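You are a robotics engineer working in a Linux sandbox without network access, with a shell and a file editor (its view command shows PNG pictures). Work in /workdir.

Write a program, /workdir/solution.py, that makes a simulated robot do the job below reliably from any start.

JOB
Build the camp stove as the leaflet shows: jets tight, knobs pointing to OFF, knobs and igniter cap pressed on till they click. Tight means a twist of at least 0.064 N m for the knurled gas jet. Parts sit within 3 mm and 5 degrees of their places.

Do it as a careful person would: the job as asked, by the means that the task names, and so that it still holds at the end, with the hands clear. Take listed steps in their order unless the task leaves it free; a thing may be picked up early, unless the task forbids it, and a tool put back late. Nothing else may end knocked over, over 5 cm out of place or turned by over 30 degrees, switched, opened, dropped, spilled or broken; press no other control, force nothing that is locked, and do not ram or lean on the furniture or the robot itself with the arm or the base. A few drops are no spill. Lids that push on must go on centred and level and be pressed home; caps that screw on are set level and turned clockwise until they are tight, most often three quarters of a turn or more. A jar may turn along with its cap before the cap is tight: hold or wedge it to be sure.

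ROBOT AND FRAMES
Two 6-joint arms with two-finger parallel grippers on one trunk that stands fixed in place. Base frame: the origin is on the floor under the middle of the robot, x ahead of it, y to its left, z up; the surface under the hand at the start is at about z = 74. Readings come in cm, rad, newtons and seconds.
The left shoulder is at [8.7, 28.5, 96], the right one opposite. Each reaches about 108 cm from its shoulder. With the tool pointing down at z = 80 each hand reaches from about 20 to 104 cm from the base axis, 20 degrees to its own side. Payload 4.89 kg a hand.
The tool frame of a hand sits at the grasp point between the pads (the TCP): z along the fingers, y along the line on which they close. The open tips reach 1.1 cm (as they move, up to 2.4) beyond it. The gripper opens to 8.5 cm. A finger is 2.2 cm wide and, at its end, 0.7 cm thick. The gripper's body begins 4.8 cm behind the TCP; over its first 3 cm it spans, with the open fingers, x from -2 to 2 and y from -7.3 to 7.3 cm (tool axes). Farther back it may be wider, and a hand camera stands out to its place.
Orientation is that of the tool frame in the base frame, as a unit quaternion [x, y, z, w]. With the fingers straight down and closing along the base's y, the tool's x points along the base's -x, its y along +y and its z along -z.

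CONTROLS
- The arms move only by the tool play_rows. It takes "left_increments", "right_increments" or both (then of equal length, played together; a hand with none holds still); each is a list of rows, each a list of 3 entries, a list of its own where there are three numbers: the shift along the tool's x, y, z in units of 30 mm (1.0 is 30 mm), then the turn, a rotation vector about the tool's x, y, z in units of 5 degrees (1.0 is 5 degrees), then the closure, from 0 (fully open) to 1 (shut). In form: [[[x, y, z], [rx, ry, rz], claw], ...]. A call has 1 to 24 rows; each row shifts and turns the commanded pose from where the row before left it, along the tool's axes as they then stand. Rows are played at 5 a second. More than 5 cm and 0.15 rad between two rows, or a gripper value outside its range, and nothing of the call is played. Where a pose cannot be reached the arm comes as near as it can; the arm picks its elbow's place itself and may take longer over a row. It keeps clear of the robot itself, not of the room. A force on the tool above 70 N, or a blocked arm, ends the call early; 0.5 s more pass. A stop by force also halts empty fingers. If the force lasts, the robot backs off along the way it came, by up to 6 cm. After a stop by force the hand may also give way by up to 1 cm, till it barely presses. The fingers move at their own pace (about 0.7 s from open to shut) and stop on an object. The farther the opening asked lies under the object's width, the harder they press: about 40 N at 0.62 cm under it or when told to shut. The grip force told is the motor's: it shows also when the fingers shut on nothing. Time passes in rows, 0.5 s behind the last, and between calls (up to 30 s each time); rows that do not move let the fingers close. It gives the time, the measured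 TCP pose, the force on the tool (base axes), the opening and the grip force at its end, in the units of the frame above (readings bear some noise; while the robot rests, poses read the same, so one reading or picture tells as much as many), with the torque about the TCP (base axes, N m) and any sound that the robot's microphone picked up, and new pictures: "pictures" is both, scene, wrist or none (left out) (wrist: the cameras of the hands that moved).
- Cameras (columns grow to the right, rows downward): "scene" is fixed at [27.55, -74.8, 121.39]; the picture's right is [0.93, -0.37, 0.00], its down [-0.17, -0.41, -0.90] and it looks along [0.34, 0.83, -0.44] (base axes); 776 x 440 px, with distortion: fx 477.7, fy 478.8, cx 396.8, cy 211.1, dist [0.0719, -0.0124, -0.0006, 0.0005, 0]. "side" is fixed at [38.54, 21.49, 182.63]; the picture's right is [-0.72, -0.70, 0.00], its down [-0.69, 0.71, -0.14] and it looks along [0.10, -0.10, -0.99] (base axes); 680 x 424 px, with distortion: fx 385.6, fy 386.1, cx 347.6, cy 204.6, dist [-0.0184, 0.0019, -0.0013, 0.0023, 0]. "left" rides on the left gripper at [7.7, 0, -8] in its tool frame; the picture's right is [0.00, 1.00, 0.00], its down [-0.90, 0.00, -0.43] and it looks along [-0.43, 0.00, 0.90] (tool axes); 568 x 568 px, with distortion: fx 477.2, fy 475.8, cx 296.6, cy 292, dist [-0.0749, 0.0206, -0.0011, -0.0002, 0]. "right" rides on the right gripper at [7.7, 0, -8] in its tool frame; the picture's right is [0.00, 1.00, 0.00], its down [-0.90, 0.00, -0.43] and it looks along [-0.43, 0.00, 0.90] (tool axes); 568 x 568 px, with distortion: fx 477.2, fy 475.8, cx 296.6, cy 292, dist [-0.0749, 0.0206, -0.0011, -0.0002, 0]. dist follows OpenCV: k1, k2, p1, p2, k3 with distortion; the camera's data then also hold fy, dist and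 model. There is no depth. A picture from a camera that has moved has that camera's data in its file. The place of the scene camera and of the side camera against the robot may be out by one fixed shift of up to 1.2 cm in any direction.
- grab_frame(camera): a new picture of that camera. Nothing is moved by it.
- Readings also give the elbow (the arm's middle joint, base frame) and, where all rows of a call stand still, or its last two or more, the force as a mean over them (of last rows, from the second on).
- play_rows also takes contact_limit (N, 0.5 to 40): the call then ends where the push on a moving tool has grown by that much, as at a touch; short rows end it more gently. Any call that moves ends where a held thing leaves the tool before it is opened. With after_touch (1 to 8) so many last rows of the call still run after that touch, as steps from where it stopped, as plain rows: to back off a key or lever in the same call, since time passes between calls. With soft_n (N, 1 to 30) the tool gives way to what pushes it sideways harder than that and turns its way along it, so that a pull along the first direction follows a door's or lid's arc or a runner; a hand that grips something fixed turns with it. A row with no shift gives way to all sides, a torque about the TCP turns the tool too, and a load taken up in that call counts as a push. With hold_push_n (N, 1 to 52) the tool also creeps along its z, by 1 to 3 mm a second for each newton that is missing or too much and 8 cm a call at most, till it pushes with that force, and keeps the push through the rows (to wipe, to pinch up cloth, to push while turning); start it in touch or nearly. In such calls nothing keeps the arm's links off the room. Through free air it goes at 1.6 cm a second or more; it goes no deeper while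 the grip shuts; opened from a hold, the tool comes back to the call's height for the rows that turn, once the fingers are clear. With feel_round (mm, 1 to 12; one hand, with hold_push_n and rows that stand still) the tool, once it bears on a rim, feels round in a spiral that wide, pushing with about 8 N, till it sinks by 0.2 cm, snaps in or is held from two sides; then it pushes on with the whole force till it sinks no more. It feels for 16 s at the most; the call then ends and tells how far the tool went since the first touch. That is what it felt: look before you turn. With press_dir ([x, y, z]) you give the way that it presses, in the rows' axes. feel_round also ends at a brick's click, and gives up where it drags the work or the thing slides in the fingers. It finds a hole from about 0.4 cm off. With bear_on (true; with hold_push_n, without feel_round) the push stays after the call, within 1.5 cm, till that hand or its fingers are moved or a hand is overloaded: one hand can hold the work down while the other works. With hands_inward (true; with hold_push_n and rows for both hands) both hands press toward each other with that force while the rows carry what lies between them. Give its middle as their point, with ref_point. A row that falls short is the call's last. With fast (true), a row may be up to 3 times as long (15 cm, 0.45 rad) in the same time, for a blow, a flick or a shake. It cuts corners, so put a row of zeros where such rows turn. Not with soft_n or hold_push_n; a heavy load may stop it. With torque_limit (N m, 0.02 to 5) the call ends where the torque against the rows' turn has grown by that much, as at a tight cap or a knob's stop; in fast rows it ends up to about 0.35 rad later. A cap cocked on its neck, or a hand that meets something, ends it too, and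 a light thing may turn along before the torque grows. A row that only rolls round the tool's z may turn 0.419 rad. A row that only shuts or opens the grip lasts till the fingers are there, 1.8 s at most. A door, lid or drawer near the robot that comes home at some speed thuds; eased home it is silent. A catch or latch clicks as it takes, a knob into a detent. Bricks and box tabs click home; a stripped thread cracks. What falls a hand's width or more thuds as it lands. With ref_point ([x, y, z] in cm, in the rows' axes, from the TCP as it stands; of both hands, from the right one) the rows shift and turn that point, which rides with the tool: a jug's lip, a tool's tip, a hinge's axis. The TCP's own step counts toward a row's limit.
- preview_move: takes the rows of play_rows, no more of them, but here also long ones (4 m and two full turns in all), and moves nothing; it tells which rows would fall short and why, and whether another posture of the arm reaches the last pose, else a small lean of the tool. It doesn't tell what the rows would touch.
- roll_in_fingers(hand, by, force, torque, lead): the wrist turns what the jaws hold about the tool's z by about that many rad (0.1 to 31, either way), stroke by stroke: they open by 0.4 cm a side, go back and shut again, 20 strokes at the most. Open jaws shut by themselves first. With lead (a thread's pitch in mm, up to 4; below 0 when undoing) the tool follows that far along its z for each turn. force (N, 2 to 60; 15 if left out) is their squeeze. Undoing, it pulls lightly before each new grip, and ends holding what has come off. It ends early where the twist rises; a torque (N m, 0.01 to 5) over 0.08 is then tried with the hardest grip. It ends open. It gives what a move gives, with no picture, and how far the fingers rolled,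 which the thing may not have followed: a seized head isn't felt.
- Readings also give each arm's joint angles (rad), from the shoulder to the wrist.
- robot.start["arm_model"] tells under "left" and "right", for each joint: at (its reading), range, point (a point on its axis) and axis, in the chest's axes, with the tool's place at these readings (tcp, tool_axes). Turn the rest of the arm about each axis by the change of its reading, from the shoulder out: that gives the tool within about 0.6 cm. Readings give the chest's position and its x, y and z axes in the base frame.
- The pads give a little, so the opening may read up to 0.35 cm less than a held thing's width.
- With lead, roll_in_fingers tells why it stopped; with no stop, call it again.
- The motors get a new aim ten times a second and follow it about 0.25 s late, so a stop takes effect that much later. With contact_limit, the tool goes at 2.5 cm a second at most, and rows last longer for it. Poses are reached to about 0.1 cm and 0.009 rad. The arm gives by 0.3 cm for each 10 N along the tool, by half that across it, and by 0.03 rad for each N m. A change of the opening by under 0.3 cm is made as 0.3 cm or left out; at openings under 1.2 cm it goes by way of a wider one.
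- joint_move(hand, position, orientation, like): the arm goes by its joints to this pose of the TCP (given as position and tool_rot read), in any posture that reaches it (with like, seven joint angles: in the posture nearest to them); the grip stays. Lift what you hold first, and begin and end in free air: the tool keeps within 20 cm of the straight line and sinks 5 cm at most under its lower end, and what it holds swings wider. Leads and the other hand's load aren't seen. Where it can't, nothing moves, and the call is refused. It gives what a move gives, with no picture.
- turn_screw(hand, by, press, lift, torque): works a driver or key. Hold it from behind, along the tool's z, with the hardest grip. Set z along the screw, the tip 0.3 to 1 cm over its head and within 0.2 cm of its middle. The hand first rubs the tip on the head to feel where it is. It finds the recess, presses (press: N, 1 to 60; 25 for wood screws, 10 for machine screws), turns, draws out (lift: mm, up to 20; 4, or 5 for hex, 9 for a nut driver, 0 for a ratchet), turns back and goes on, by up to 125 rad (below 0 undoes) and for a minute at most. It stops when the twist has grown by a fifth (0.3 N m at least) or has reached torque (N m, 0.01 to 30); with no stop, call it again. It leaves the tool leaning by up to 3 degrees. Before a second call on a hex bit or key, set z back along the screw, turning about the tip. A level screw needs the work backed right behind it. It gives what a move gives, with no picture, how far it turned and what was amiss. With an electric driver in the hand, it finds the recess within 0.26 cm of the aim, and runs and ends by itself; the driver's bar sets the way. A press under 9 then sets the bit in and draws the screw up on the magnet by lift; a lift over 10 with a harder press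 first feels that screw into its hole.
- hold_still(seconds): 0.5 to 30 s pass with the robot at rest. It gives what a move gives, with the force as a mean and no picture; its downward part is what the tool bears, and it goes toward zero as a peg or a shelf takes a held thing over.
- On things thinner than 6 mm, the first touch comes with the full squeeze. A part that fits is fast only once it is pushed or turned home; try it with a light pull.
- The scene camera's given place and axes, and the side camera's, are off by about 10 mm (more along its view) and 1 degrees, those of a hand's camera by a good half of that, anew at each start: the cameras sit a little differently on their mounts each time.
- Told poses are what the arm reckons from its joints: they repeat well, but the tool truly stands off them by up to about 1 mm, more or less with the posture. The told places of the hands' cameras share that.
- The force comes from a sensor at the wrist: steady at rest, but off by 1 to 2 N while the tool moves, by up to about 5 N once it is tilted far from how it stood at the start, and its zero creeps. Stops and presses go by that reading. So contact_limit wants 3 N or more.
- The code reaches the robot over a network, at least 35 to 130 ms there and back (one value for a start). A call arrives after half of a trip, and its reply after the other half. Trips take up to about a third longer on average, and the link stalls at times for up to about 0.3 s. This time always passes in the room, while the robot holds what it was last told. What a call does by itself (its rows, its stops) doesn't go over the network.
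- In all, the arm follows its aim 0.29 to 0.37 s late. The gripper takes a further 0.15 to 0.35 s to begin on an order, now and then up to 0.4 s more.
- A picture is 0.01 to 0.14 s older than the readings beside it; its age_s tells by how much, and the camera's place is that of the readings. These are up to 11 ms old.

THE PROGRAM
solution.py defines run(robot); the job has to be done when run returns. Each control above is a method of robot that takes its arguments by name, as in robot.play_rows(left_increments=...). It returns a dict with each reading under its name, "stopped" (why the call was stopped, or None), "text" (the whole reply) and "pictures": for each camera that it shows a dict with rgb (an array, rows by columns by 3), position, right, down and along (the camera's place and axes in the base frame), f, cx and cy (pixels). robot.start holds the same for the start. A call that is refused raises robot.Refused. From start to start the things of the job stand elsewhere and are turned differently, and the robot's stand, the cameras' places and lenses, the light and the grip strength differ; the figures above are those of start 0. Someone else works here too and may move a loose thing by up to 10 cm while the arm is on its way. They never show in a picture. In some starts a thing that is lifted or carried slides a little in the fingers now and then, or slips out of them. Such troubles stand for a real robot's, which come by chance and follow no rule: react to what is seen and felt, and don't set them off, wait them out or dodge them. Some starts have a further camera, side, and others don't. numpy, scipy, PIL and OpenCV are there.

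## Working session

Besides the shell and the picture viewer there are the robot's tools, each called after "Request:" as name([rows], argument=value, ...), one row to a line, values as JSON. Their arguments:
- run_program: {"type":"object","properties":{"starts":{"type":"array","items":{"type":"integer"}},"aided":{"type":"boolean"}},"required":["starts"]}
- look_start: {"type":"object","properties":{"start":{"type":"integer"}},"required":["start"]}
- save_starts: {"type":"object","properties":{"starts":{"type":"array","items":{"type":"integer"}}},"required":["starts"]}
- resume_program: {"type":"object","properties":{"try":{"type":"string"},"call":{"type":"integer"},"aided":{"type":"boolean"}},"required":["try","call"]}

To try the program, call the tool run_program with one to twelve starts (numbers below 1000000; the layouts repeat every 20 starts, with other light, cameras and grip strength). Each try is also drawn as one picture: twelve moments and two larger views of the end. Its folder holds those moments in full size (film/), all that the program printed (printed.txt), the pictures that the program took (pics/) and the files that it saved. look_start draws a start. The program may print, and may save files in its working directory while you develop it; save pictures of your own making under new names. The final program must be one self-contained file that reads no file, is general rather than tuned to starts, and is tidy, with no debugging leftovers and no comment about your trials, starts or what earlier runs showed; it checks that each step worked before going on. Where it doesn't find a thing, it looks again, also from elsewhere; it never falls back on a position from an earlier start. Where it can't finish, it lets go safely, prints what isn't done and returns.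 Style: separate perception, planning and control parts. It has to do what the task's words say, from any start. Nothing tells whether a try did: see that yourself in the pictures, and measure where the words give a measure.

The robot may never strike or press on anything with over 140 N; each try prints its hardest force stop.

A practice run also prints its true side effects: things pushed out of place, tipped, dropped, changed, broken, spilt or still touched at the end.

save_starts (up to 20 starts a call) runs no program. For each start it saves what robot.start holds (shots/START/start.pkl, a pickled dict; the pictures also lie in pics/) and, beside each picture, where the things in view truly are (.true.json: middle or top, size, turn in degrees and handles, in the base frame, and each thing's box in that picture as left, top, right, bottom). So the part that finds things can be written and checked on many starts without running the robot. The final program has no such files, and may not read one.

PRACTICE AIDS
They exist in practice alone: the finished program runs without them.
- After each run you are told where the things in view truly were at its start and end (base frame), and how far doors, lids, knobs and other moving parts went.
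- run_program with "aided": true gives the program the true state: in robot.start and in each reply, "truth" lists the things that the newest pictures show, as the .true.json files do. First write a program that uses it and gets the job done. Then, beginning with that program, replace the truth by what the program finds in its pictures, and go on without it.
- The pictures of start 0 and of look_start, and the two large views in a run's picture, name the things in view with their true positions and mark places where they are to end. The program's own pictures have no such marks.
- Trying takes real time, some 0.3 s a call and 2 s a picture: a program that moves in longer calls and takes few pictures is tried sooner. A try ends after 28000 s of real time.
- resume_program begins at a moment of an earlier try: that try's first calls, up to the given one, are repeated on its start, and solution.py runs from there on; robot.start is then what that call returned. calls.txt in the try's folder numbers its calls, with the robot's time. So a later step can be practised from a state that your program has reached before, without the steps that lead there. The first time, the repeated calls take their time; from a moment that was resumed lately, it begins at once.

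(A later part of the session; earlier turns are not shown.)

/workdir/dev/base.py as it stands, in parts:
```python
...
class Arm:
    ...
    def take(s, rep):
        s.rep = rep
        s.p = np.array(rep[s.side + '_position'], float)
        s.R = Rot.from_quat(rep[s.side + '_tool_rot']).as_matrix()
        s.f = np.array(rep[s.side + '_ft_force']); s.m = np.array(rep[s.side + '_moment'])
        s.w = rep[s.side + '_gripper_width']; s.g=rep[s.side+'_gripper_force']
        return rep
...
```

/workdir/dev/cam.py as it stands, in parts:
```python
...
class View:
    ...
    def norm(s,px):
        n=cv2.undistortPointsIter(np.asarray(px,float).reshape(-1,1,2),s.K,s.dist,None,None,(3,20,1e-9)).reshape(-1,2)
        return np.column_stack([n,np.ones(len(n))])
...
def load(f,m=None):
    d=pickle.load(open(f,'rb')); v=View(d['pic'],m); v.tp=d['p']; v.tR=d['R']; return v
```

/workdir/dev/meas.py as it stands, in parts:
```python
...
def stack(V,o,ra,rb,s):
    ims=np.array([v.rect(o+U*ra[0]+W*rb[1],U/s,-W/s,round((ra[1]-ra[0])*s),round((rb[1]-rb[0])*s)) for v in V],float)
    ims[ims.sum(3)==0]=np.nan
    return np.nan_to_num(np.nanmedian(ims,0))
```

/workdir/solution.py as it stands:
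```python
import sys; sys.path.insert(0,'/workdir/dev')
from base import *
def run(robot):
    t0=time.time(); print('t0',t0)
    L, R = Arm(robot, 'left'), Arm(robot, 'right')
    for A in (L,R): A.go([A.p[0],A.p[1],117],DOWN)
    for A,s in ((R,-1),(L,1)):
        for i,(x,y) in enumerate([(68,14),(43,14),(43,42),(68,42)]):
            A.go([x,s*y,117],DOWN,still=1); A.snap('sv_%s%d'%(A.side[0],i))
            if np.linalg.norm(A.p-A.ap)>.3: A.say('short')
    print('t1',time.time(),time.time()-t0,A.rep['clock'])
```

```bash
cd /workdir; df -h . | tail -1
cat > dev/p1_geometry.py <<'E'
"""Build the camp stove as its leaflet shows.

The file has four parts: models of the things, perception (hand cameras only),
planning (reach, clearance, grasps, paths) and control (skills and the job).
Lengths are in cm, angles in degrees, forces in N, and poses are 4 x 4 matrices.
"""
import itertools
from dataclasses import dataclass, field

import cv2
import numpy as np
from numpy.linalg import inv, norm
from scipy.ndimage import gaussian_filter1d
from scipy.optimize import least_squares
from scipy.spatial import ConvexHull
from scipy.spatial.transform import Rotation


# ======================================================================== models

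X, Y, Z = np.eye(3)


def shift(x=0.0, y=0.0, z=0.0):
    pose = np.eye(4)
    pose[:3, 3] = x, y, z
    return pose


def turn(axis, degrees):
    pose = np.eye(4)
    pose[:3, :3] = Rotation.from_rotvec(np.radians(degrees) * np.asarray(axis, float)).as_matrix()
    return pose


def twist(step):
    """The pose for three shifts and a rotation vector in degrees."""
    return shift(*step[:3]) @ turn(step[3:], 1.0)


def untwist(pose):
    return np.r_[pose[:3, 3], np.degrees(Rotation.from_matrix(pose[:3, :3]).as_rotvec())]


def moved(pose, points):
    return points @ np.swapaxes(pose[..., :3, :3], -1, -2) + pose[..., None, :3, 3]


def raised(pose, height):
    return shift(z=height) @ pose


def heading(pose):
    return np.degrees(np.arctan2(pose[1, 0], pose[0, 0]))


def lean(pose):
    return np.degrees(np.arccos(np.clip(pose[2, 2], -1, 1)))


def unit(vectors):
    return vectors / (norm(vectors, axis=-1, keepdims=True) + 1e-12)


def ramp(values, low, high):
    return np.clip((values - low) / (high - low), 0, 1)


def circle(radius, x=0.0, y=0.0, z=0.0, count=40):
    angles = np.linspace(0, 2 * np.pi, count, endpoint=False)
    radius = radius * (1 + np.pi ** 2 / (3 * count ** 2))
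    return np.column_stack([x + radius * np.cos(angles), y + radius * np.sin(angles), np.full(count, z)])


class Convex:
    """A convex solid, kept both as corners and as bounding planes."""

    def __init__(self, corners):
        self.corners = np.array(corners, float)
        planes = np.unique(ConvexHull(self.corners).equations.round(5), axis=0)
        self.normals, self.offsets = planes[:, :3], planes[:, 3]

    def distance(self, points):
        return (points @ self.normals.T + self.offsets).max(-1)

    def entry(self, eye, points, pad):
        """Where the rays from eye enter the padded solid: 1 at the points, inf if they miss it."""
        slope = (points - eye) @ self.normals.T + 1e-12
        crossing = (pad - self.normals @ eye - self.offsets) / slope
        enter = np.where(slope < 0, crossing, -np.inf).max(1)
        leave = np.where(slope > 0, crossing, np.inf).min(1)
        return np.where((enter < leave) & (leave > 0), enter, np.inf)


def box(xs, ys, zs, pose=np.eye(4)):
    return Convex(moved(pose, np.array(list(itertools.product(xs, ys, zs)), float)))


def block(x, y, length, width, height):
    return box((x - length / 2, x + length / 2), (y - width / 2, y + width / 2), (0, height))


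def lathe(*profile):
    return Convex(np.vstack([circle(radius, z=z) for radius, z in profile]))


def sheet(thickness, *half_outline):
    return Convex([(side * x, face * thickness / 2, z)
                   for x, z in half_outline for side in (-1, 1) for face in (-1, 1)])


@dataclass
class Mark:
    """A closed line on a level face. sign is +1 if it is brighter outside, -1 if darker, else 0."""
    line: np.ndarray
    facing: int = 1
    sign: int = 0


@dataclass(eq=False)
class Kind:
    """What a thing looks like, with its origin in the middle of its foot and z up."""
    name: str
    solids: list
    colour: str = ''
    marks: list = field(default_factory=list)
    width: float = 0.0      # between the pads when it is held
    tip_height: float = 0.0  # of the fingertips over its foot when it is held
    entry: float = 0.0      # height over its place at which it can first catch
    rest: float = 0.0       # height over its place when it is merely set on
    flat: bool = False

    def __post_init__(self):
        self.corners = np.vstack([solid.corners for solid in self.solids])
        self.low, self.high = self.corners.min(0), self.corners.max(0)
        self.middle = (self.low + self.high) / 2
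        self.radius = norm(self.corners - self.middle, axis=1).max()


@dataclass(eq=False)
class Thing:
    kind: Kind
    pose: np.ndarray

    @property
    def middle(self):
        return moved(self.pose, self.kind.middle[None])[0]

    def distance(self, points):
        local = moved(inv(self.pose), points)
        return np.min([solid.distance(local) for solid in self.kind.solids], axis=0)

    def hides(self, eye, points, pad):
        """Which of the points it hides from the eye."""
        rays, to_middle = unit(points - eye), self.middle - eye
        near = norm(np.cross(rays, to_middle), axis=1) < self.kind.radius + pad
        hidden = np.zeros(len(points), bool)
        if near.any():
            back = inv(self.pose)
            eye, points = moved(back, eye[None])[0], moved(back, points[near])
            limit = 1 - (0.1 + 3 * pad) / norm(points - eye, axis=1)
            hidden[near] = np.any([solid.entry(eye, points, pad) < limit for solid in self.kind.solids], axis=0)
        return hidden


def pot_bar(name, length, colour, entry):
    end = length / 2
    legs = [box(xs, (-0.2, 0.2), (0, 4.9)) for xs in ((-end, 1 - end), (end - 1, end))]
    beam = sheet(0.4, (end, 4.9), (end, 6.1), (end - 0.3, 6.4))
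    return Kind(name, [beam] + legs, colour, width=0.4, tip_height=4.8, entry=entry, flat=True)


JET = Kind('gas jet', [lathe((0.7, 0), (0.7, 1.05), (0.4, 1.4))], 'brass',
           width=1.4, tip_height=0.3, entry=0.65, rest=0.4)
CUP = Kind('burner cup', [lathe((2.2, 0), (2.2, 2.4))], 'steel',
           [Mark(circle(1.55, z=2.4)), Mark(circle(0.75), facing=-1)], width=4.4, tip_height=1.2, entry=1.4)
RING = Kind('flame ring', [lathe((2.6, 0.6), (2.6, 1.5)), lathe((1.5, 0), (1.5, 0.6))], 'brass',
            [Mark(circle(1.05, z=1.5)), Mark(circle(1.05), facing=-1)], width=5.2, tip_height=0.5, entry=0.6)
COVER = Kind('burner cover', [lathe((2.3, 0.6), (2.3, 1.5)), lathe((1.0, 0), (1.0, 0.6))], 'black',
             width=4.6, tip_height=0.75, entry=0.6)
LONG_BAR = pot_bar('long pot bar', 12.6, 'black', entry=1.0)
SHORT_BAR = pot_bar('short pot bar', 10.0, 'steel', entry=1.5)
CAP = Kind('igniter cap', [lathe((0.9, 0), (0.9, 1.35), (0.75, 1.5))], 'red',
           [Mark(circle(0.35), facing=-1, sign=1)], width=1.8, tip_height=0.4, entry=1.05, rest=0.1)
KNOB = Kind('knob', [lathe((1.6, 0), (1.6, 1.65), (1.45, 1.8))], 'black',
            width=3.2, tip_height=0.5, entry=1.05, rest=0.1)
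SHIELD = Kind('wind shield', [sheet(0.3, (7, 0), (7, 8.6), (6.1, 9.5))], 'green',
              width=0.3, tip_height=7.1, entry=1.4, flat=True)
ARROW = np.array([(1.45, 0, 1.8), (-0.2, 0.47, 1.8), (-0.2, -0.47, 1.8)])

# The stove's origin is in the middle of its deck, x to its right, y to its back.
TABLE_HEIGHT, DECK_HEIGHT = 74.0, 4.8
BURNERS = [shift(x, 1.2) for x in (-8, 8)]
CONTROLS = [(-8, -7.4), (0, -7.4), (8, -7.4)]
CASE = Kind('stove case', [box((-18, 18), (-10, 10), (-DECK_HEIGHT, 0))], 'pale')
FITTINGS = Kind(
    'stove fittings',
    [block(x + side * 5.8, 1.2, 1.65, 1.05, 1.0) for x in (-8, 8) for side in (-1, 1)]
    + [block(x, 1.2 + side * 4.5, 1.05, 1.65, 1.0) for x in (-8, 8) for side in (-1, 1)]
    + [block(side * 7.8, 9.1, 14.7, 1.0, 1.4) for side in (-1, 1)]
    + [block(side * 17.1, 0.8, 1.0, 14.7, 1.4) for side in (-1, 1)], 'black',
    [Mark(circle(radius, x, 1.2, count=72), sign=sign) for x in (-8, 8) for radius, sign in ((2.4, -1), (3.99, 1))])
PINS = Kind('stove pins', [block(x, y, 0.6, 0.6, 1.05) for x, y in CONTROLS]
            + [block(x, 1.2, 0.6, 0.6, 0.65) for x in (-8, 8)] + [box((18, 19.8), (3, 7), (-3.6, -1.4))])
BAR_RACK = Kind('bar rack', [block(0, 0, 16, 14.4, 2.0)])
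SHIELD_RACK = Kind('shield rack', [block(0, 0, 16, 14.4, 2.0)])
SLOTS = [shift(0, y, 0.5) for y in (-5.4, -1.8, 1.8, 5.4)]
LEAFLET = Kind('leaflet', [box((0, 0.4), (-21, 21), (0, 30), turn(Y, 30)), box((0, 19), (-21, 21), (0, 0.2))], 'pale')
TABLE = Kind('table', [box((20, 150), (-100, 100), (-4, 0))])

# The leaflet's steps in order: each kind of part and its places on the stove.
STEPS = [
    (JET, BURNERS),
    (CUP, BURNERS),
    (RING, [raised(burner, 1.8) for burner in BURNERS]),
    (COVER, [raised(burner, 2.7) for burner in BURNERS]),
    (LONG_BAR, BURNERS),
    (SHORT_BAR, [burner @ turn(Z, 90) for burner in BURNERS]),
    (CAP, [shift(*CONTROLS[1])]),
    (KNOB, [shift(*CONTROLS[i]) @ turn(Z, 180) for i in (0, 2)]),
    (SHIELD, [shift(7.8, 9.1), shift(-7.8, 9.1), shift(-17.1, 0.8) @ turn(Z, 90), shift(17.1, 0.8) @ turn(Z, 90)]),
]

FULL_OPENING = 8.5
TOOL_DOWN = turn(Y, 180)
CAMERA_ON_TOOL = shift(7.7, 0, -8) @ turn(Y, -25.5) @ turn(Z, 90)


def tip_reach(opening):
    """How far the fingertips stand out beyond the grasp point; they swing on parallel links."""
    return 1.1 + 0.95 * (np.sqrt(5.715 ** 2 - (opening / 2 - 0.51) ** 2) - 4.32)


def fingers(opening):
    """The two fingers as a camera sees them, in the tool's frame."""
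    tip, inner = tip_reach(opening), opening / 2
    solids = []
    for side in (-1, 1):
        solids.append(box((-1.1, 1.1), (side * inner, side * (inner + 1.4)), (tip - 3.8, tip)))
        solids.append(box((-2, 2), (side * (inner - 0.3), side * (inner + 3.2)), (-8, tip - 3.8)))
    return Kind('fingers', solids)
E
cat > dev/p2_perception.py <<'E'


# ==================================================================== perception

class Camera:
    """What has been learnt about one hand camera: its seat on the mount and its white balance."""

    def __init__(self):
        self.correction = np.eye(4)
        self.white = np.ones(3, np.float32)
        self.slack = 0.7

    def balance(self, views):
        pixels = np.log(np.vstack([view.raw[::4, ::4].reshape(-1, 3) for view in views]) + 4.0)
        tints = (pixels - pixels[:, 1:2])[pixels[:, 1] > np.log(60)]
        grey = np.zeros(3)
        for spread in (0.2, 0.12, 0.08, 0.06):
            near = tints[norm(tints - grey, axis=1) < spread]
            if len(near) > 200:
                grey = np.median(near, axis=0)
        self.white = np.exp(-grey).astype(np.float32)


class View:
    """One picture with the place it was taken from."""

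    def __init__(self, picture, camera, tool, opening):
        self.raw, self.camera, self.tool = picture['rgb'], camera, tool
        self.matrix = np.array([[picture['f'], 0, picture['cx']], [0, picture['fy'], picture['cy']], [0, 0, 1.0]])
        self.distortion = np.array(picture['dist'], float)
        axes = np.column_stack([picture['right'], picture['down'], picture['along']])
        self.told = shift(*picture['position'])
        self.told[:3, :3] = Rotation.from_matrix(axes).as_matrix()
        self.fingers = Thing(fingers(opening), tool)
        self.size = np.array(self.raw.shape[1::-1])
        self.images = {}

    @property
    def pose(self):
        return self.told @ self.camera.correction

    @property
    def eye(self):
        return self.pose[:3, 3]

    def project(self, points):
        local = moved(inv(self.pose), points)
        depth = np.maximum(local[..., 2], 0.5)
        x, y = np.clip(local[..., 0] / depth, -1.5, 1.5), np.clip(local[..., 1] / depth, -1.5, 1.5)
        k1, k2, p1, p2, k3 = self.distortion
        rr = x * x + y * y
        gain = 1 + rr * (k1 + rr * (k2 + rr * k3))
        bent = np.stack([x * gain + 2 * p1 * x * y + p2 * (rr + 2 * x * x),
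                         y * gain + p1 * (rr + 2 * y * y) + 2 * p2 * x * y], -1)
        return bent * self.matrix.diagonal()[:2] + self.matrix[:2, 2]

    def on_level(self, pixels, height):
        flat = cv2.undistortPoints(np.asarray(pixels, float).reshape(-1, 1, 2), self.matrix, self.distortion)
        rays = np.column_stack([flat.reshape(-1, 2), np.ones(len(flat))]) @ self.pose[:3, :3].T
        return self.eye + rays * (height - self.eye[2]) / np.minimum(rays[:, 2:], -1e-3)

    def sees(self, points, others=(), pad=0.1):
        pixels = self.project(points)
        seen = ((pixels > 3) & (pixels < self.size - 4)).all(1)
        for thing, margin in [(self.fingers, self.camera.slack)] + [(other, pad) for other in others]:
            if seen.any():
                seen[seen] = ~thing.hides(self.eye, points[seen], margin)
        return seen

    def image(self, name):
        """The balanced picture ('rgb'), or a map of how well each pixel has a colour."""
        if name not in self.images:
            if name == 'rgb':
                self.images[name] = cv2.GaussianBlur(self.raw * self.camera.white, (0, 0), 0.8)
            else:
                self.images[name] = colour_map(self.image('rgb'), name).astype(np.float32)
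        return self.images[name]

    def sample(self, name, pixels):
        grid = pixels.astype(np.float32)
        return cv2.remap(self.image(name), grid[..., 0], grid[..., 1], cv2.INTER_LINEAR,
                         borderMode=cv2.BORDER_REPLICATE)


def colour_map(rgb, name):
    red, green, blue = np.log(rgb + 5).transpose(2, 0, 1)
    warm, yellow, level = red - green, green - blue, rgb[..., 1]
    if name == 'brass':
        return ramp(yellow - 2 * warm, 0.15, 0.4) * ramp(yellow, 0.4, 0.6) * ramp(warm, -0.04, 0.05)
    if name == 'green':
        return ramp(0.3 * yellow - warm, 0.03, 0.14) * ramp(yellow, 0.9, 0.75) * ramp(yellow, 0.03, 0.12)
    if name == 'red':
        return ramp(warm - yellow, 0.15, 0.4)
    tint = np.hypot(warm, yellow)
    if name == 'black':
        return ramp(tint, 0.36, 0.18) * ramp(level, 125, 90)
    if name == 'steel':
        return ramp(tint, 0.42, 0.22) * ramp(level, 30, 55)
    return ramp(tint, 0.25, 0.14) * ramp(level, 60, 90)


# ---- fitting a model's edges to pictures

@dataclass
class Edges:
    """Points along the edges that a thing should show in one view."""
    view: View
    points: np.ndarray
    pixels: np.ndarray
    normals: np.ndarray
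    signs: np.ndarray       # as in Mark, and OUTLINE on the thing's outline
    share: float            # of all its edges that are in sight


OUTLINE = 2


def along_loop(view, corners, spacing):
    """Evenly spaced points on a closed line, and the outward normals of its image."""
    pixels = view.project(corners)
    sides = np.roll(pixels, -1, 0) - pixels
    lengths = norm(sides, axis=1) + 1e-9
    ends = np.cumsum(lengths)
    at = np.arange(spacing / 2, ends[-1], spacing)
    side = np.searchsorted(ends, at)
    back = ((ends[side] - at) / lengths[side])[:, None]
    points = corners[side] * back + np.roll(corners, -1, 0)[side] * (1 - back)
    winding = np.sign((pixels[:, 0] * sides[:, 1] - pixels[:, 1] * sides[:, 0]).sum())
    return points, winding * unit(sides[side])[:, ::-1] * (1, -1)


def expected_edges(thing, view, others):
    kind = thing.kind
    eye = moved(inv(thing.pose), view.eye[None])[0]
    spacing = np.clip(50 * kind.radius / norm(eye - kind.middle), 2, 6)
    found = []
    for solid in kind.solids:
        corners = moved(thing.pose, solid.corners)
        hull = cv2.convexHull(view.project(corners).astype(np.float32), returnPoints=False).ravel()
        points, normals = along_loop(view, corners[hull], spacing)
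        local, free = moved(inv(thing.pose), points), np.ones(len(points), bool)
        for other in kind.solids:
            if other is not solid and len(points):
                free &= np.isinf(other.entry(eye, local, 0.02))
        found.append((points[free], normals[free], np.full(free.sum(), OUTLINE)))
    for mark in kind.marks:
        if mark.facing * unit(eye - mark.line.mean(0))[2] > 0.3:
            points, normals = along_loop(view, moved(thing.pose, mark.line), spacing)
            free = ~thing.hides(view.eye, points, 0.0)
            found.append((points[free], normals[free], np.full(free.sum(), mark.sign)))
    points, normals, signs = (np.concatenate(column) for column in zip(*found))
    seen = view.sees(points, others)
    return Edges(view, points[seen], view.project(points[seen]), normals[seen], signs[seen],
                 seen.sum() / max(len(seen), 1))


STEP = 0.5


def edge_response(edges, colour, span):
    """How much each place across each edge looks like that edge; STEP pixels apart, span each way."""
    across = np.arange(-span - 3, span + 3.1, STEP)
    grid = edges.pixels[:, None] + edges.normals[:, None] * across[:, None]
    rgb = edges.view.sample('rgb', grid)
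    slope = gaussian_filter1d(rgb, 1.2, axis=1, order=1) / STEP / (gaussian_filter1d(rgb.mean(2), 3, axis=1) + 30)[..., None]
    signs = edges.signs[:, None]
    strength = np.where(np.abs(signs) == 1, np.maximum(signs * slope.mean(2), 0), norm(slope, axis=2) / 3 ** 0.5)
    mask = edges.view.sample(colour, grid)
    inside, outside = np.roll(mask, 5, 1), np.roll(mask, -5, 1)
    weight = np.where(signs == OUTLINE, 0.15 + 0.35 * inside + 0.5 * np.maximum(inside - outside, 0), 1.0)
    return (weight * strength / (strength + 0.04))[:, 6:-6], strength[:, 6:-6]


def nearest_edges(edges, colour, window):
    """For each edge point: the offset in pixels of the likeliest edge close by, and how clear it is."""
    span = int(2 * window) + 2
    response, strength = edge_response(edges, colour, span)
    across = np.arange(-span, span + 0.1, STEP)[1:-1]
    before, here, after = strength[:, :-2], strength[:, 1:-1], strength[:, 2:]
    merit = response[:, 1:-1] * ((here >= before) & (here > after))
    best = np.arange(len(merit)), (merit * np.exp(-0.5 * (across / window) ** 2)).argmax(1)
    fine = 0.5 * (before[best] - after[best]) / np.minimum(before[best] - 2 * here[best] + after[best], -1e-9)
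    return across[best[1]] + STEP * np.clip(fine, -1, 1), merit[best]


def edge_motion(edges, about, scope):
    """How many pixels each edge moves outward when each freedom is used in full."""
    columns = []
    for step in np.diag(scope)[scope > 0]:
        nudged = moved(about @ twist(0.01 * step) @ inv(about), edges.points)
        columns.append(((edges.view.project(nudged) - edges.pixels) * edges.normals).sum(1) / 0.01)
    return np.column_stack(columns)


def vote(sights, colour, motion):
    """The step within the scope that brings most edge points onto edges in the pictures."""
    span = int(np.clip(np.abs(motion).sum(1).max(), 4, 70))
    response = np.vstack([edge_response(edges, colour, span)[0] for edges in sights])
    chosen = np.linspace(0, len(motion) - 1, min(len(motion), 350)).astype(int)
    response, motion = response[chosen], motion[chosen].astype(np.float32)
    freedoms, random = motion.shape[1], np.random.default_rng(0)
    best, size, count = np.zeros(freedoms), 1.0, min(1200, 40 ** freedoms)
    rows = np.arange(len(motion))[:, None]
    while True:
        grain = size * np.median(norm(motion, axis=1)) / count ** (1 / freedoms)
        steps = np.vstack([best, np.clip(best + random.uniform(-size, size, (count, freedoms)), -1, 1)])
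        smooth = gaussian_filter1d(response, max(0.7 * grain, 0.4) / STEP, axis=1)
        columns = np.clip((motion @ steps.T.astype(np.float32) + span) / STEP + 0.5, 0, response.shape[1] - 1)
        votes = smooth[rows, columns.astype(int)].mean(0) * (1 - 0.1 * (steps ** 2).mean(1))
        best, size = steps[votes.argmax()], size * 0.4
        if grain < 0.7:
            return best


def fit(thing, views, scope, others=(), about=None, search=True):
    """Move a model until its edges lie on those in the pictures.

    scope bounds three shifts and three turns in the frame `about` (the thing's own if None).
    Returns the pose and the support for it, from 0 to 1.
    """
    scope, trial = np.array(scope, float), Thing(thing.kind, thing.pose)
    about = thing.pose if about is None else about
    colour, total = thing.kind.colour, np.zeros(np.count_nonzero(scope))
    others = [other for other in others if other is not thing]
    for window in ([None] if search else []) + [2.5, 1.5, 1.0]:
        sights = edges_in_sight(trial, views, others)
        if not sights:
            return thing.pose, 0.0
        motion = np.vstack([edge_motion(edges, about, scope) for edges in sights])
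        if window is None:
            step = vote(sights, colour, motion)
        else:
            offsets, merits = np.hstack([nearest_edges(edges, colour, window) for edges in sights])
            step = np.zeros(len(total))
            for _ in range(4):
                weights = merits ** 2 / (1 + ((offsets - motion @ step) / (0.6 * window)) ** 2) ** 2
                normal = motion.T @ (motion * weights[:, None]) + 3 * np.eye(len(step))
                step = np.linalg.solve(normal, motion.T @ (weights * offsets) - 3 * total)
        total = np.clip(total + step, -1.5, 1.5)
        full = np.zeros(6)
        full[scope > 0] = total
        trial.pose = about @ twist(full * scope) @ inv(about) @ thing.pose
    return trial.pose, support(trial, views, others)


def edges_in_sight(thing, views, others):
    near = [view for view in views if np.abs(view.project(thing.middle[None]) - view.size / 2).max()
            < view.size[0] * (0.5 + thing.kind.radius / norm(thing.middle - view.eye))]
    sights = [expected_edges(thing, view, others) for view in near]
    return [edges for edges in sights if len(edges.points) >= 12]


def support(thing, views, others):
    """The mean clearness of the edges found where the thing's edges should be."""
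    merits = []
    for edges in edges_in_sight(thing, views, others):
        offsets, merit = nearest_edges(edges, thing.kind.colour, 1.2)
        merits.append(merit * np.exp(-0.5 * (offsets / 1.3) ** 2))
    return float(np.concatenate(merits).mean()) if merits else 0.0


def calibrate(camera, views, stove):
    """Find the camera's true seat, with the stove's pose, from views of the bare stove."""
    sightings = []
    for view in views:
        pose, merit = fit(Thing(FITTINGS, stove), [view], (1.5, 1.5, 0.8, 0, 0, 2))
        pose, merit = fit(Thing(FITTINGS, pose), [view], (0.3, 0.3, 0.5, 2, 2, 1), search=False)
        if merit > 0.3:
            sightings.append((view, pose))
    if len(sightings) < 4:
        return None
    for _ in range(3):
        data = []
        for view, pose in sightings:
            edges = expected_edges(Thing(FITTINGS, pose), view, ())
            offsets, merits = nearest_edges(edges, 'black', 1.2)
            weights = merits * np.where(edges.signs == OUTLINE, 0.4, 1.0)
            data.append((view, moved(inv(pose), edges.points), edges.pixels + edges.normals * offsets[:, None],
                         edges.normals * weights[:, None]))

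        def stove_at(values):
            return stove @ shift(*values[6:9]) @ turn(Z, values[9])

        def errors(values):
            camera.correction = twist(values[:6])
            return np.concatenate([((view.project(moved(stove_at(values), points)) - pixels) * normals).sum(1)
                                   for view, points, pixels, normals in data] + [0.5 * values[:6]])

        values = least_squares(errors, np.r_[untwist(camera.correction), np.zeros(4)], loss='soft_l1', f_scale=0.3).x
        camera.correction, stove = twist(values[:6]), stove_at(values)
        sightings = [(view, stove) for view, _ in sightings]
    camera.slack = 0.15
    return stove


# ---- finding things anywhere on the table

class Floor:
    """A grid over the table, for laying many views on top of each other."""

    def __init__(self, cell, xs=(25, 130), ys=(-75, 75)):
        self.cell = cell
        self.grid = np.stack(np.meshgrid(np.arange(*xs, cell), np.arange(*ys, cell), indexing='ij'), -1)

    def points(self, height):
        return np.dstack([self.grid, np.full(self.grid.shape[:2], height)])

    def colours(self, views, colour, height, others):
        """The share of the views in which each cell at that height has the colour."""
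        points = self.points(height)
        total, count = np.zeros((2,) + points.shape[:2], np.float32)
        for view in views:
            seen = view.sees(points.reshape(-1, 3), others).reshape(total.shape)
            total += seen * view.sample(colour, view.project(points))
            count += seen
        return (total + 0.02) / (count + 0.1)

    def match(self, views, colour, things, base, heights, band, headings, others=(), count=4):
        """The likeliest poses, at height base, of a group of things given in the group's own frame."""
        size = int(max(norm(moved(t.pose, t.kind.corners)[:, :2], axis=1).max() for t in things) / self.cell + band / self.cell)
        near = Floor(self.cell, *[(-size * self.cell, (size + 0.5) * self.cell)] * 2)
        layers = [self.colours(views, colour, base + height, others) for height in heights]
        best, best_heading = np.full((2,) + layers[0].shape, -1.0)
        for angle in headings:
            score = 0
            for height, layer in zip(heights, layers):
                points = moved(turn(Z, -angle), near.points(height))
                gap = np.min([thing.distance(points) for thing in things], axis=0)
                inside, around = gap < self.cell / 2, (gap >= self.cell) & (gap < band)
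                kernel = inside / max(inside.sum(), 1) - around / max(around.sum(), 1)
                score = score + cv2.filter2D(layer, -1, kernel.astype(np.float32))
            best_heading[score > best], best = angle, np.maximum(best, score)
        poses = []
        for _ in range(count):
            peak = np.unravel_index(best.argmax(), best.shape)
            poses.append(shift(*self.grid[peak], base) @ turn(Z, best_heading[peak]))
            best[norm(self.grid - self.grid[peak], axis=2) < 2.0] = -1
        return poses


def best_fit(kind, poses, views, scope, others=()):
    return max((fit(Thing(kind, pose), views, scope, others) for pose in poses), key=lambda result: result[1])


def find_stove(views, table, others=()):
    guesses = Floor(0.5).match(views, 'pale', [Thing(CASE, np.eye(4))], table + DECK_HEIGHT, [-0.01], 2.5,
                               np.arange(0, 180, 3), count=3)
    return best_fit(FITTINGS, [pose @ turn(Z, angle) for pose in guesses for angle in (0, 180)],
                    views, (2, 2, 0, 0, 0, 4), others)


def find_leaflet(views, table, others):
    guesses = Floor(1.0).match(views, 'pale', [Thing(LEAFLET, np.eye(4))], table, [0.6, 3, 6, 10, 14], 3.5,
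                               np.arange(-30, 31, 4), others, count=3)
    return best_fit(LEAFLET, guesses, views, (2.5, 2.5, 0, 0, 0, 4), others)


def find_rack(views, table, kinds, slots, others):
    """The pose of a rack whose given slots hold plates of these kinds, and the plates themselves."""
    kind = kinds[-1]
    top = 0.5 + kind.high[2]
    colour = 'steel' if len(kinds) > 1 else kind.colour
    guesses = Floor(0.3).match(views, colour, [Thing(kind, slot) for slot in slots], table, [top - 0.3, top - 1.2],
                               1.7, np.arange(-90, 90, 3), others, count=3)
    racks = []
    for rack in guesses:
        plates = []
        for slot in slots:
            fits = [(option,) + fit(Thing(option, rack @ slot), views, (1.5, 0.7, 0, 5, 0, 3), others) for option in kinds]
            plates.append(max(fits, key=lambda result: result[2]))
        racks.append((np.mean([merit for _, _, merit in plates]), rack, plates))
    merit, rack, plates = max(racks, key=lambda result: result[0])
    return rack, [Thing(option, pose) for option, pose, _ in plates], merit


def covered(view, things, pad):
    """The mask of the pixels that these things and the fingers cover."""
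    mask = np.zeros(view.raw.shape[:2], np.uint8)
    for thing in list(things) + [view.fingers]:
        margin = pad + view.camera.slack * (thing is view.fingers)
        for solid in thing.kind.solids:
            corners = solid.corners + margin * np.sign(solid.corners - solid.corners.mean(0))
            hull = cv2.convexHull(view.project(moved(thing.pose, corners)).round().astype(np.int32))
            cv2.fillConvexPoly(mask, hull, 1)
    return mask > 0


def blobs(views, kind, level, others):
    """Places on a level where some view shows a patch of the kind's colour and about its size."""
    places = []
    for view in views:
        mask = (view.image(kind.colour) > 0.5) & ~covered(view, others, 0.25)
        mask = cv2.morphologyEx(mask.astype(np.uint8), cv2.MORPH_OPEN, np.ones((3, 3), np.uint8))
        _, _, stats, centres = cv2.connectedComponentsWithStats(mask)
        if len(centres) > 1:
            for point, area in zip(view.on_level(centres[1:], level + kind.middle[2]), stats[1:, 4]):
                full = np.pi * (kind.high[0] * view.matrix[0, 0] / norm(point - view.eye)) ** 2
                if 0.25 < area / full < 2.6 and 25 < point[0] < 125 and abs(point[1]) < 75:
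                    places.append((abs(np.log(area / full)), point))
    distinct = []
    for _, point in sorted(places, key=lambda place: place[0]):
        if all(norm(point - other) > 1.2 for other in distinct):
            distinct.append(point)
    return distinct


def find_standing(views, kinds, level, others):
    """Round parts that stand upright on a level, each with its support, best first."""
    fits = []
    for kind in kinds:
        for point in blobs(views, kind, level, others):
            pose, merit = fit(Thing(kind, shift(*point[:2], level)), views, (1.2, 1.2, 0, 0, 0, 0), others)
            fits.append((Thing(kind, pose), merit))
    found = []
    for thing, merit in sorted(fits, key=lambda result: -result[1]):
        if all(norm(thing.middle - other.middle) > 0.9 * (thing.kind.high[0] + other.kind.high[0]) for other, _ in found):
            found.append((thing, merit))
    return found


def read_arrow(pose, views, others=()):
    """A knob's pose turned so that its x is along the arrow, and how clear the arrow is."""
    weights = np.random.default_rng(0).dirichlet(np.ones(3), 150)
    weights = np.vstack([weights, weights[:, [0, 2, 1]]])
    angles = np.arange(0, 360, 2.0)
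    points = moved(np.array([pose @ turn(Z, angle) for angle in angles]), weights @ ARROW)
    curves = [view.sample('rgb', view.project(points)).mean((1, 2)) for view in views
              if view.sees(moved(pose, circle(1.2, z=1.8, count=8)), others).all()]
    if not curves:
        return pose, 0.0
    curve = np.mean([curve / curve.max() for curve in curves], axis=0)
    peak = np.maximum(curve - (0.6 * curve.max() + 0.4 * curve.min()), 0)
    angle = np.angle((peak * np.exp(1j * np.radians(angles))).sum(), deg=True)
    return pose @ turn(Z, angle), float(curve.max() - curve.min())
E
cat > dev/build.sh <<'E'
cd /workdir/dev; cat p1_geometry.py p2_perception.py $(ls p3_planning.py p4_control.py 2>/dev/null) > main.py
if [ "$1" = final ]; then cp main.py ../solution.py; elif [ -n "$1" ]; then cat main.py hook.py $([ "$1" = dev ] || echo $1) > ../solution.py; fi
E
cat > dev/off.py <<'E'
import sys,pickle,json,glob,time; sys.path.insert(0,'/workdir/dev')
from main import *
np.set_printoptions(precision=2,suppress=True,linewidth=200)
def pk(f,cam,w=8.5):
    d=pickle.load(open(f,'rb')); T=shift(*d['p']); T[:3,:3]=d['R']; return View(d['pic'],cam,T,w)
def truth(s): return json.load(open(glob.glob(f'/workdir/shots/{s%20}/pics/*side.true.json')[0]))['things']
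def draw(view,things,others=(),scale=1,crop=None,gain=1.):
    im=cv2.resize(np.clip(view.raw[...,::-1]*gain,0,255).astype(np.uint8),None,fx=scale,fy=scale,interpolation=cv2.INTER_CUBIC)
    for t in things:
        e=expected_edges(t,view,[o for o in others if o is not t])
        for p in e.pixels: cv2.circle(im,tuple(np.round(((p+.5)*scale-.5)*8).astype(int)),6,(255,0,255),-1,cv2.LINE_AA,3)
    if crop:
        c=((view.project(things[0].middle[None])[0]+.5)*scale); im=cv2.getRectSubPix(im,(crop,crop),(float(round(c[0])),float(round(c[1]))))
    return im
def grid(ims,cols,f='/tmp/g.png'):
    ims=list(ims); h=max(i.shape[0] for i in ims); w=max(i.shape[1] for i in ims)
    ims=[cv2.copyMakeBorder(i,0,h-i.shape[0],0,w-i.shape[1],cv2.BORDER_CONSTANT) for i in ims]
    while len(ims)%cols: ims.append(ims[0]*0)
    cv2.imwrite(f,np.vstack([np.hstack(ims[i:i+cols]) for i in range(0,len(ims),cols)]))
E
sh dev/build.sh; cat > /tmp/t1.py <<'E'
import sys; sys.path.insert(0,'/workdir/dev')
from off import *
D='/workdir/runs/003_start0/'
x=np.load('/workdir/dev/cal0.npy'); print(x[7:10],np.degrees(x[10:13]),x[13:16],np.degrees(x[16:19]))
cams={}
for h in 'lr':
    c=cams[h]=Camera(); V=[pk(D+f'c{h}{i}.pkl',c) for i in range(13)]; c.balance(V); t=time.time()
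    print(untwist(inv(V[0].tool@CAMERA_ON_TOOL)@V[0].told))
    S=calibrate(c,V,shift(56.6,3.6,78.8)@turn(Z,-88)); print(h,c.white,untwist(c.correction),untwist(S),time.time()-t,[round(support(Thing(FITTINGS,S),[v],()),2) for v in V])
pickle.dump((cams,S),open('/tmp/cams0.pkl','wb'))
grid([draw(V[i],[Thing(FITTINGS,S)],scale=1.7) for i in (0,5)],2)
E
python /tmp/t1.py; ls runs/003_start0/*.pkl | xargs -n1 basename | tr '\n' ' '
```

```text
/dev/vda        252G  1.9G   80G   3% /
[-0.44 -0.02  0.5 ] [-0.17  0.66  0.17] [0.56 0.17 0.23] [0.47 0.19 0.04]
[-0.06  0.04 -0.04  0.09 -0.1  -0.1 ]
l [1.   1.   1.03] [-0.4  -0.02  0.41 -0.18  0.64  0.16] [ 56.28   4.    78.92   0.     0.   -88.61] 2.7831006050109863 [0.69, 0.62, 0.6, 0.64, 0.65, 0.68, 0.67, 0.66, 0.67, 0.65, 0.6, 0.64, 0.56]
[-0.04  0.05  0.06 -0.03 -0.1  -0.01]
r [1.   1.   0.99] [0.55 0.17 0.33 0.49 0.19 0.01] [ 56.35   3.96  78.72   0.     0.   -88.58] 2.584139347076416 [0.71, 0.6, 0.58, 0.64, 0.64, 0.63, 0.67, 0.64, 0.68, 0.66, 0.58, 0.57, 0.56]
bar0.pkl bar1.pkl bar2.pkl bar3.pkl cl0.pkl cl1.pkl cl10.pkl cl11.pkl cl12.pkl cl2.pkl cl3.pkl cl4.pkl cl5.pkl cl6.pkl cl7.pkl cl8.pkl cl9.pkl cover0.pkl cover1.pkl cr0.pkl cr1.pkl cr10.pkl cr11.pkl cr12.pkl cr2.pkl cr3.pkl cr4.pkl cr5.pkl cr6.pkl cr7.pkl cr8.pkl cr9.pkl cup0.pkl cup1.pkl jet0.pkl jet1.pkl knob0.pkl knob1.pkl ring0.pkl ring1.pkl sh0.pkl sh1.pkl sh2.pkl 
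```

View /tmp/g.png

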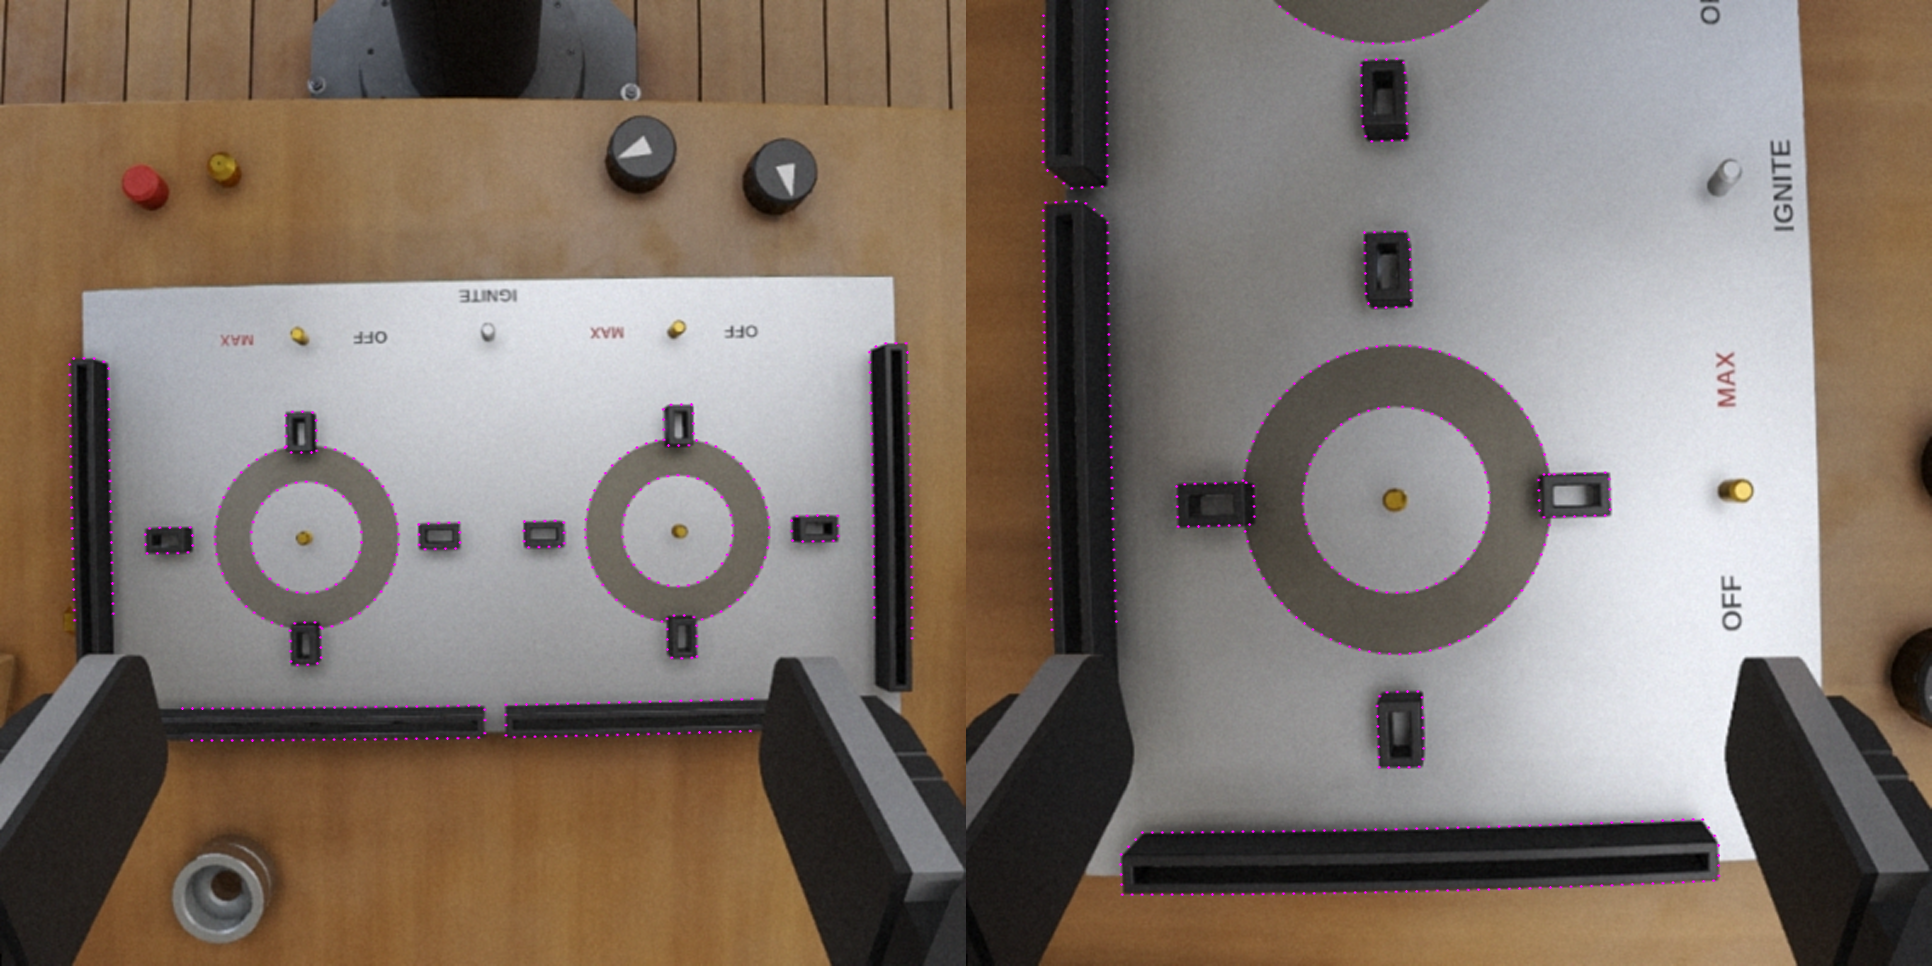

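```bash
cd /workdir; cat > /tmp/t2.py <<'E'
import sys; sys.path.insert(0,'/workdir/dev')
from off import *
D='/workdir/runs/003_start0/'
x=np.load('/workdir/dev/cal0.npy')
cams={'l':Camera(),'r':Camera()}
cams['l'].correction=twist(np.r_[x[7:10],np.degrees(x[10:13])]); cams['r'].correction=twist(np.r_[x[13:16],np.degrees(x[16:19])])
for c in cams.values(): c.slack=.15
def L(n):
    d=pickle.load(open(D+n+'.pkl','rb')); return pk(D+n+'.pkl',cams['l' if abs(d['pic']['f']-477.2)<.01 else 'r'])
ims=[]
for n,k in (('jet',JET),('jet',CAP),('cup',CUP),('ring',RING),('cover',COVER),('knob',KNOB)):
    V=[L(n+'0'),L(n+'1')]; t=time.time()
    F=find_standing(V,[k],74.03,[])
    th,m=F[0]; p,m2=fit(th,V,(.3,.3,.3,0,0,0)); th.pose=p
    print(k.name,[round(f[1],2) for f in F],untwist(p),m2,[untwist(fit(th,[v],(.3,.3,0,0,0,0))[0])[:2].round(3).tolist() for v in V],time.time()-t)
    if k is KNOB: print([ (heading(a),c) for a,c in [read_arrow(p,[v]) for v in V]])
    ims+=[draw(v,[th],scale=min(6,150/(k.radius*477/norm(v.eye-th.middle))),crop=330,gain=1.3) for v in V]
grid(ims,6)
E
python /tmp/t2.py
cat > /tmp/t3.py <<'E'
import sys; sys.path.insert(0,'/workdir/dev')
from off import *
ims=[]
for s in map(int,sys.argv[1:]):
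    cams={'l':Camera(),'r':Camera()}; t=time.time()
    V={h:[pk(f'/workdir/runs/010_start{s}/sv_{h}{i}.pkl',cams[h]) for i in range(4)] for h in 'lr'}
    for h in 'lr': cams[h].balance(V[h])
    A=V['l']+V['r']; T=truth(s)
    S,m=find_stove(A,74); c=moved(S,np.array([[.9,0,0]]))[0]
    print(s,'stove',c[:2]-T[0]['centre'][:2],round(heading(S)-T[0]['yaw'],1),round(m,2),round(time.time()-t,1),end=' | ')
    known=[Thing(CASE,S),Thing(FITTINGS,S)]
    P,m=find_leaflet(A,74,known); print('leaf',untwist(P)[[0,1,5]],round(m,2),round(time.time()-t,1))
    ims+=[cv2.resize(draw(V['l'][0],[Thing(LEAFLET,P)],known)[::-1,::-1],None,fx=.6,fy=.6,interpolation=cv2.INTER_AREA)]
grid(ims,6,'/tmp/g1.png')
E
python /tmp/t3.py 0 1 2 3 4 5 6 7 8 9 10 11
```

```text
gas jet [0.4, 0.38, 0.31, 0.22] [62.78 -0.48 74.03  0.    0.    0.  ] 0.395492232746819 [[62.778, -0.485], [62.782, -0.484]] 0.08594274520874023
igniter cap [0.54] [ 40.91 -13.98  74.     0.     0.     0.  ] 0.5491969642618696 [[40.906, -13.992], [40.927, -13.968]] 0.07263994216918945
burner cup [0.41] [74.87 -9.72 74.01  0.    0.    0.  ] 0.41313963692418304 [[74.888, -9.728], [74.866, -9.707]] 0.10273051261901855
flame ring [0.37] [ 47.92 -26.38  73.98   0.     0.     0.  ] 0.37985575994493564 [[47.92, -26.38], [47.911, -26.388]] 0.10346198081970215
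burner cover [0.3, 0.19, 0.05] [ 53.03 -36.52  73.91   0.     0.     0.  ] 0.3614910369334182 [[53.026, -36.524], [53.03, -36.482]] 0.10956287384033203
knob [0.44, 0.4, 0.25, 0.22, 0.19] [39.24 11.01 74.07  0.    0.    0.  ] 0.4516995761034406 [[39.243, 11.003], [39.246, 11.017]] 0.12202811241149902
[(np.float64(-63.81290687395237), 0.48452794551849365), (np.float64(-58.84996130778017), 0.4711873531341553)]
0 stove [ 0.13 -0.71] 1.0 0.35 2.7 | leaf [80.8   4.98 -5.04] 0.38 3.3
1 stove [ 0.35 -0.22] 0.8 0.39 2.8 | leaf [88.04  6.57 -2.95] 0.48 3.3
2 stove [-0.12  0.14] 0.3 0.4 2.4 | leaf [103.79   1.22   2.93] 0.78 3.0
3 stove [ 0.22 -0.35] 0.0 0.29 2.8 | leaf [86.71 -6.33  7.64] 0.41 3.3
4 stove [-0.23  0.73] 0.0 0.37 2.5 | leaf [103.08  -3.3  -18.04] 0.47 3.0
5 stove [-0.68  0.17] -0.8 0.31 2.3 | leaf [77.81 17.58 -0.44] 0.33 2.9
6 stove [0.14 0.51] -0.3 0.3 2.7 | leaf [99.09  4.8  -2.73] 0.53 3.2
7 stove [-0.2  -0.08] -0.3 0.29 2.8 | leaf [87.45 -8.9   3.74] 0.3 3.4
8 stove [0.38 0.16] 0.8 0.37 2.9 | leaf [ 84.87 -10.01  -3.17] 0.49 3.5
9 stove [-0.28 -1.07] -0.6 0.34 2.7 | leaf [ 98.86   5.46 -13.28] 0.38 3.3
10 stove [-0.54  0.3 ] 0.1 0.5 2.6 | leaf [122.01 -45.03   1.99] 0.04 3.1
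11 stove [-0.27 -0.17] 0.7 0.39 2.4 | leaf [ 94.16   9.77 -10.69] 0.58 3.0
```

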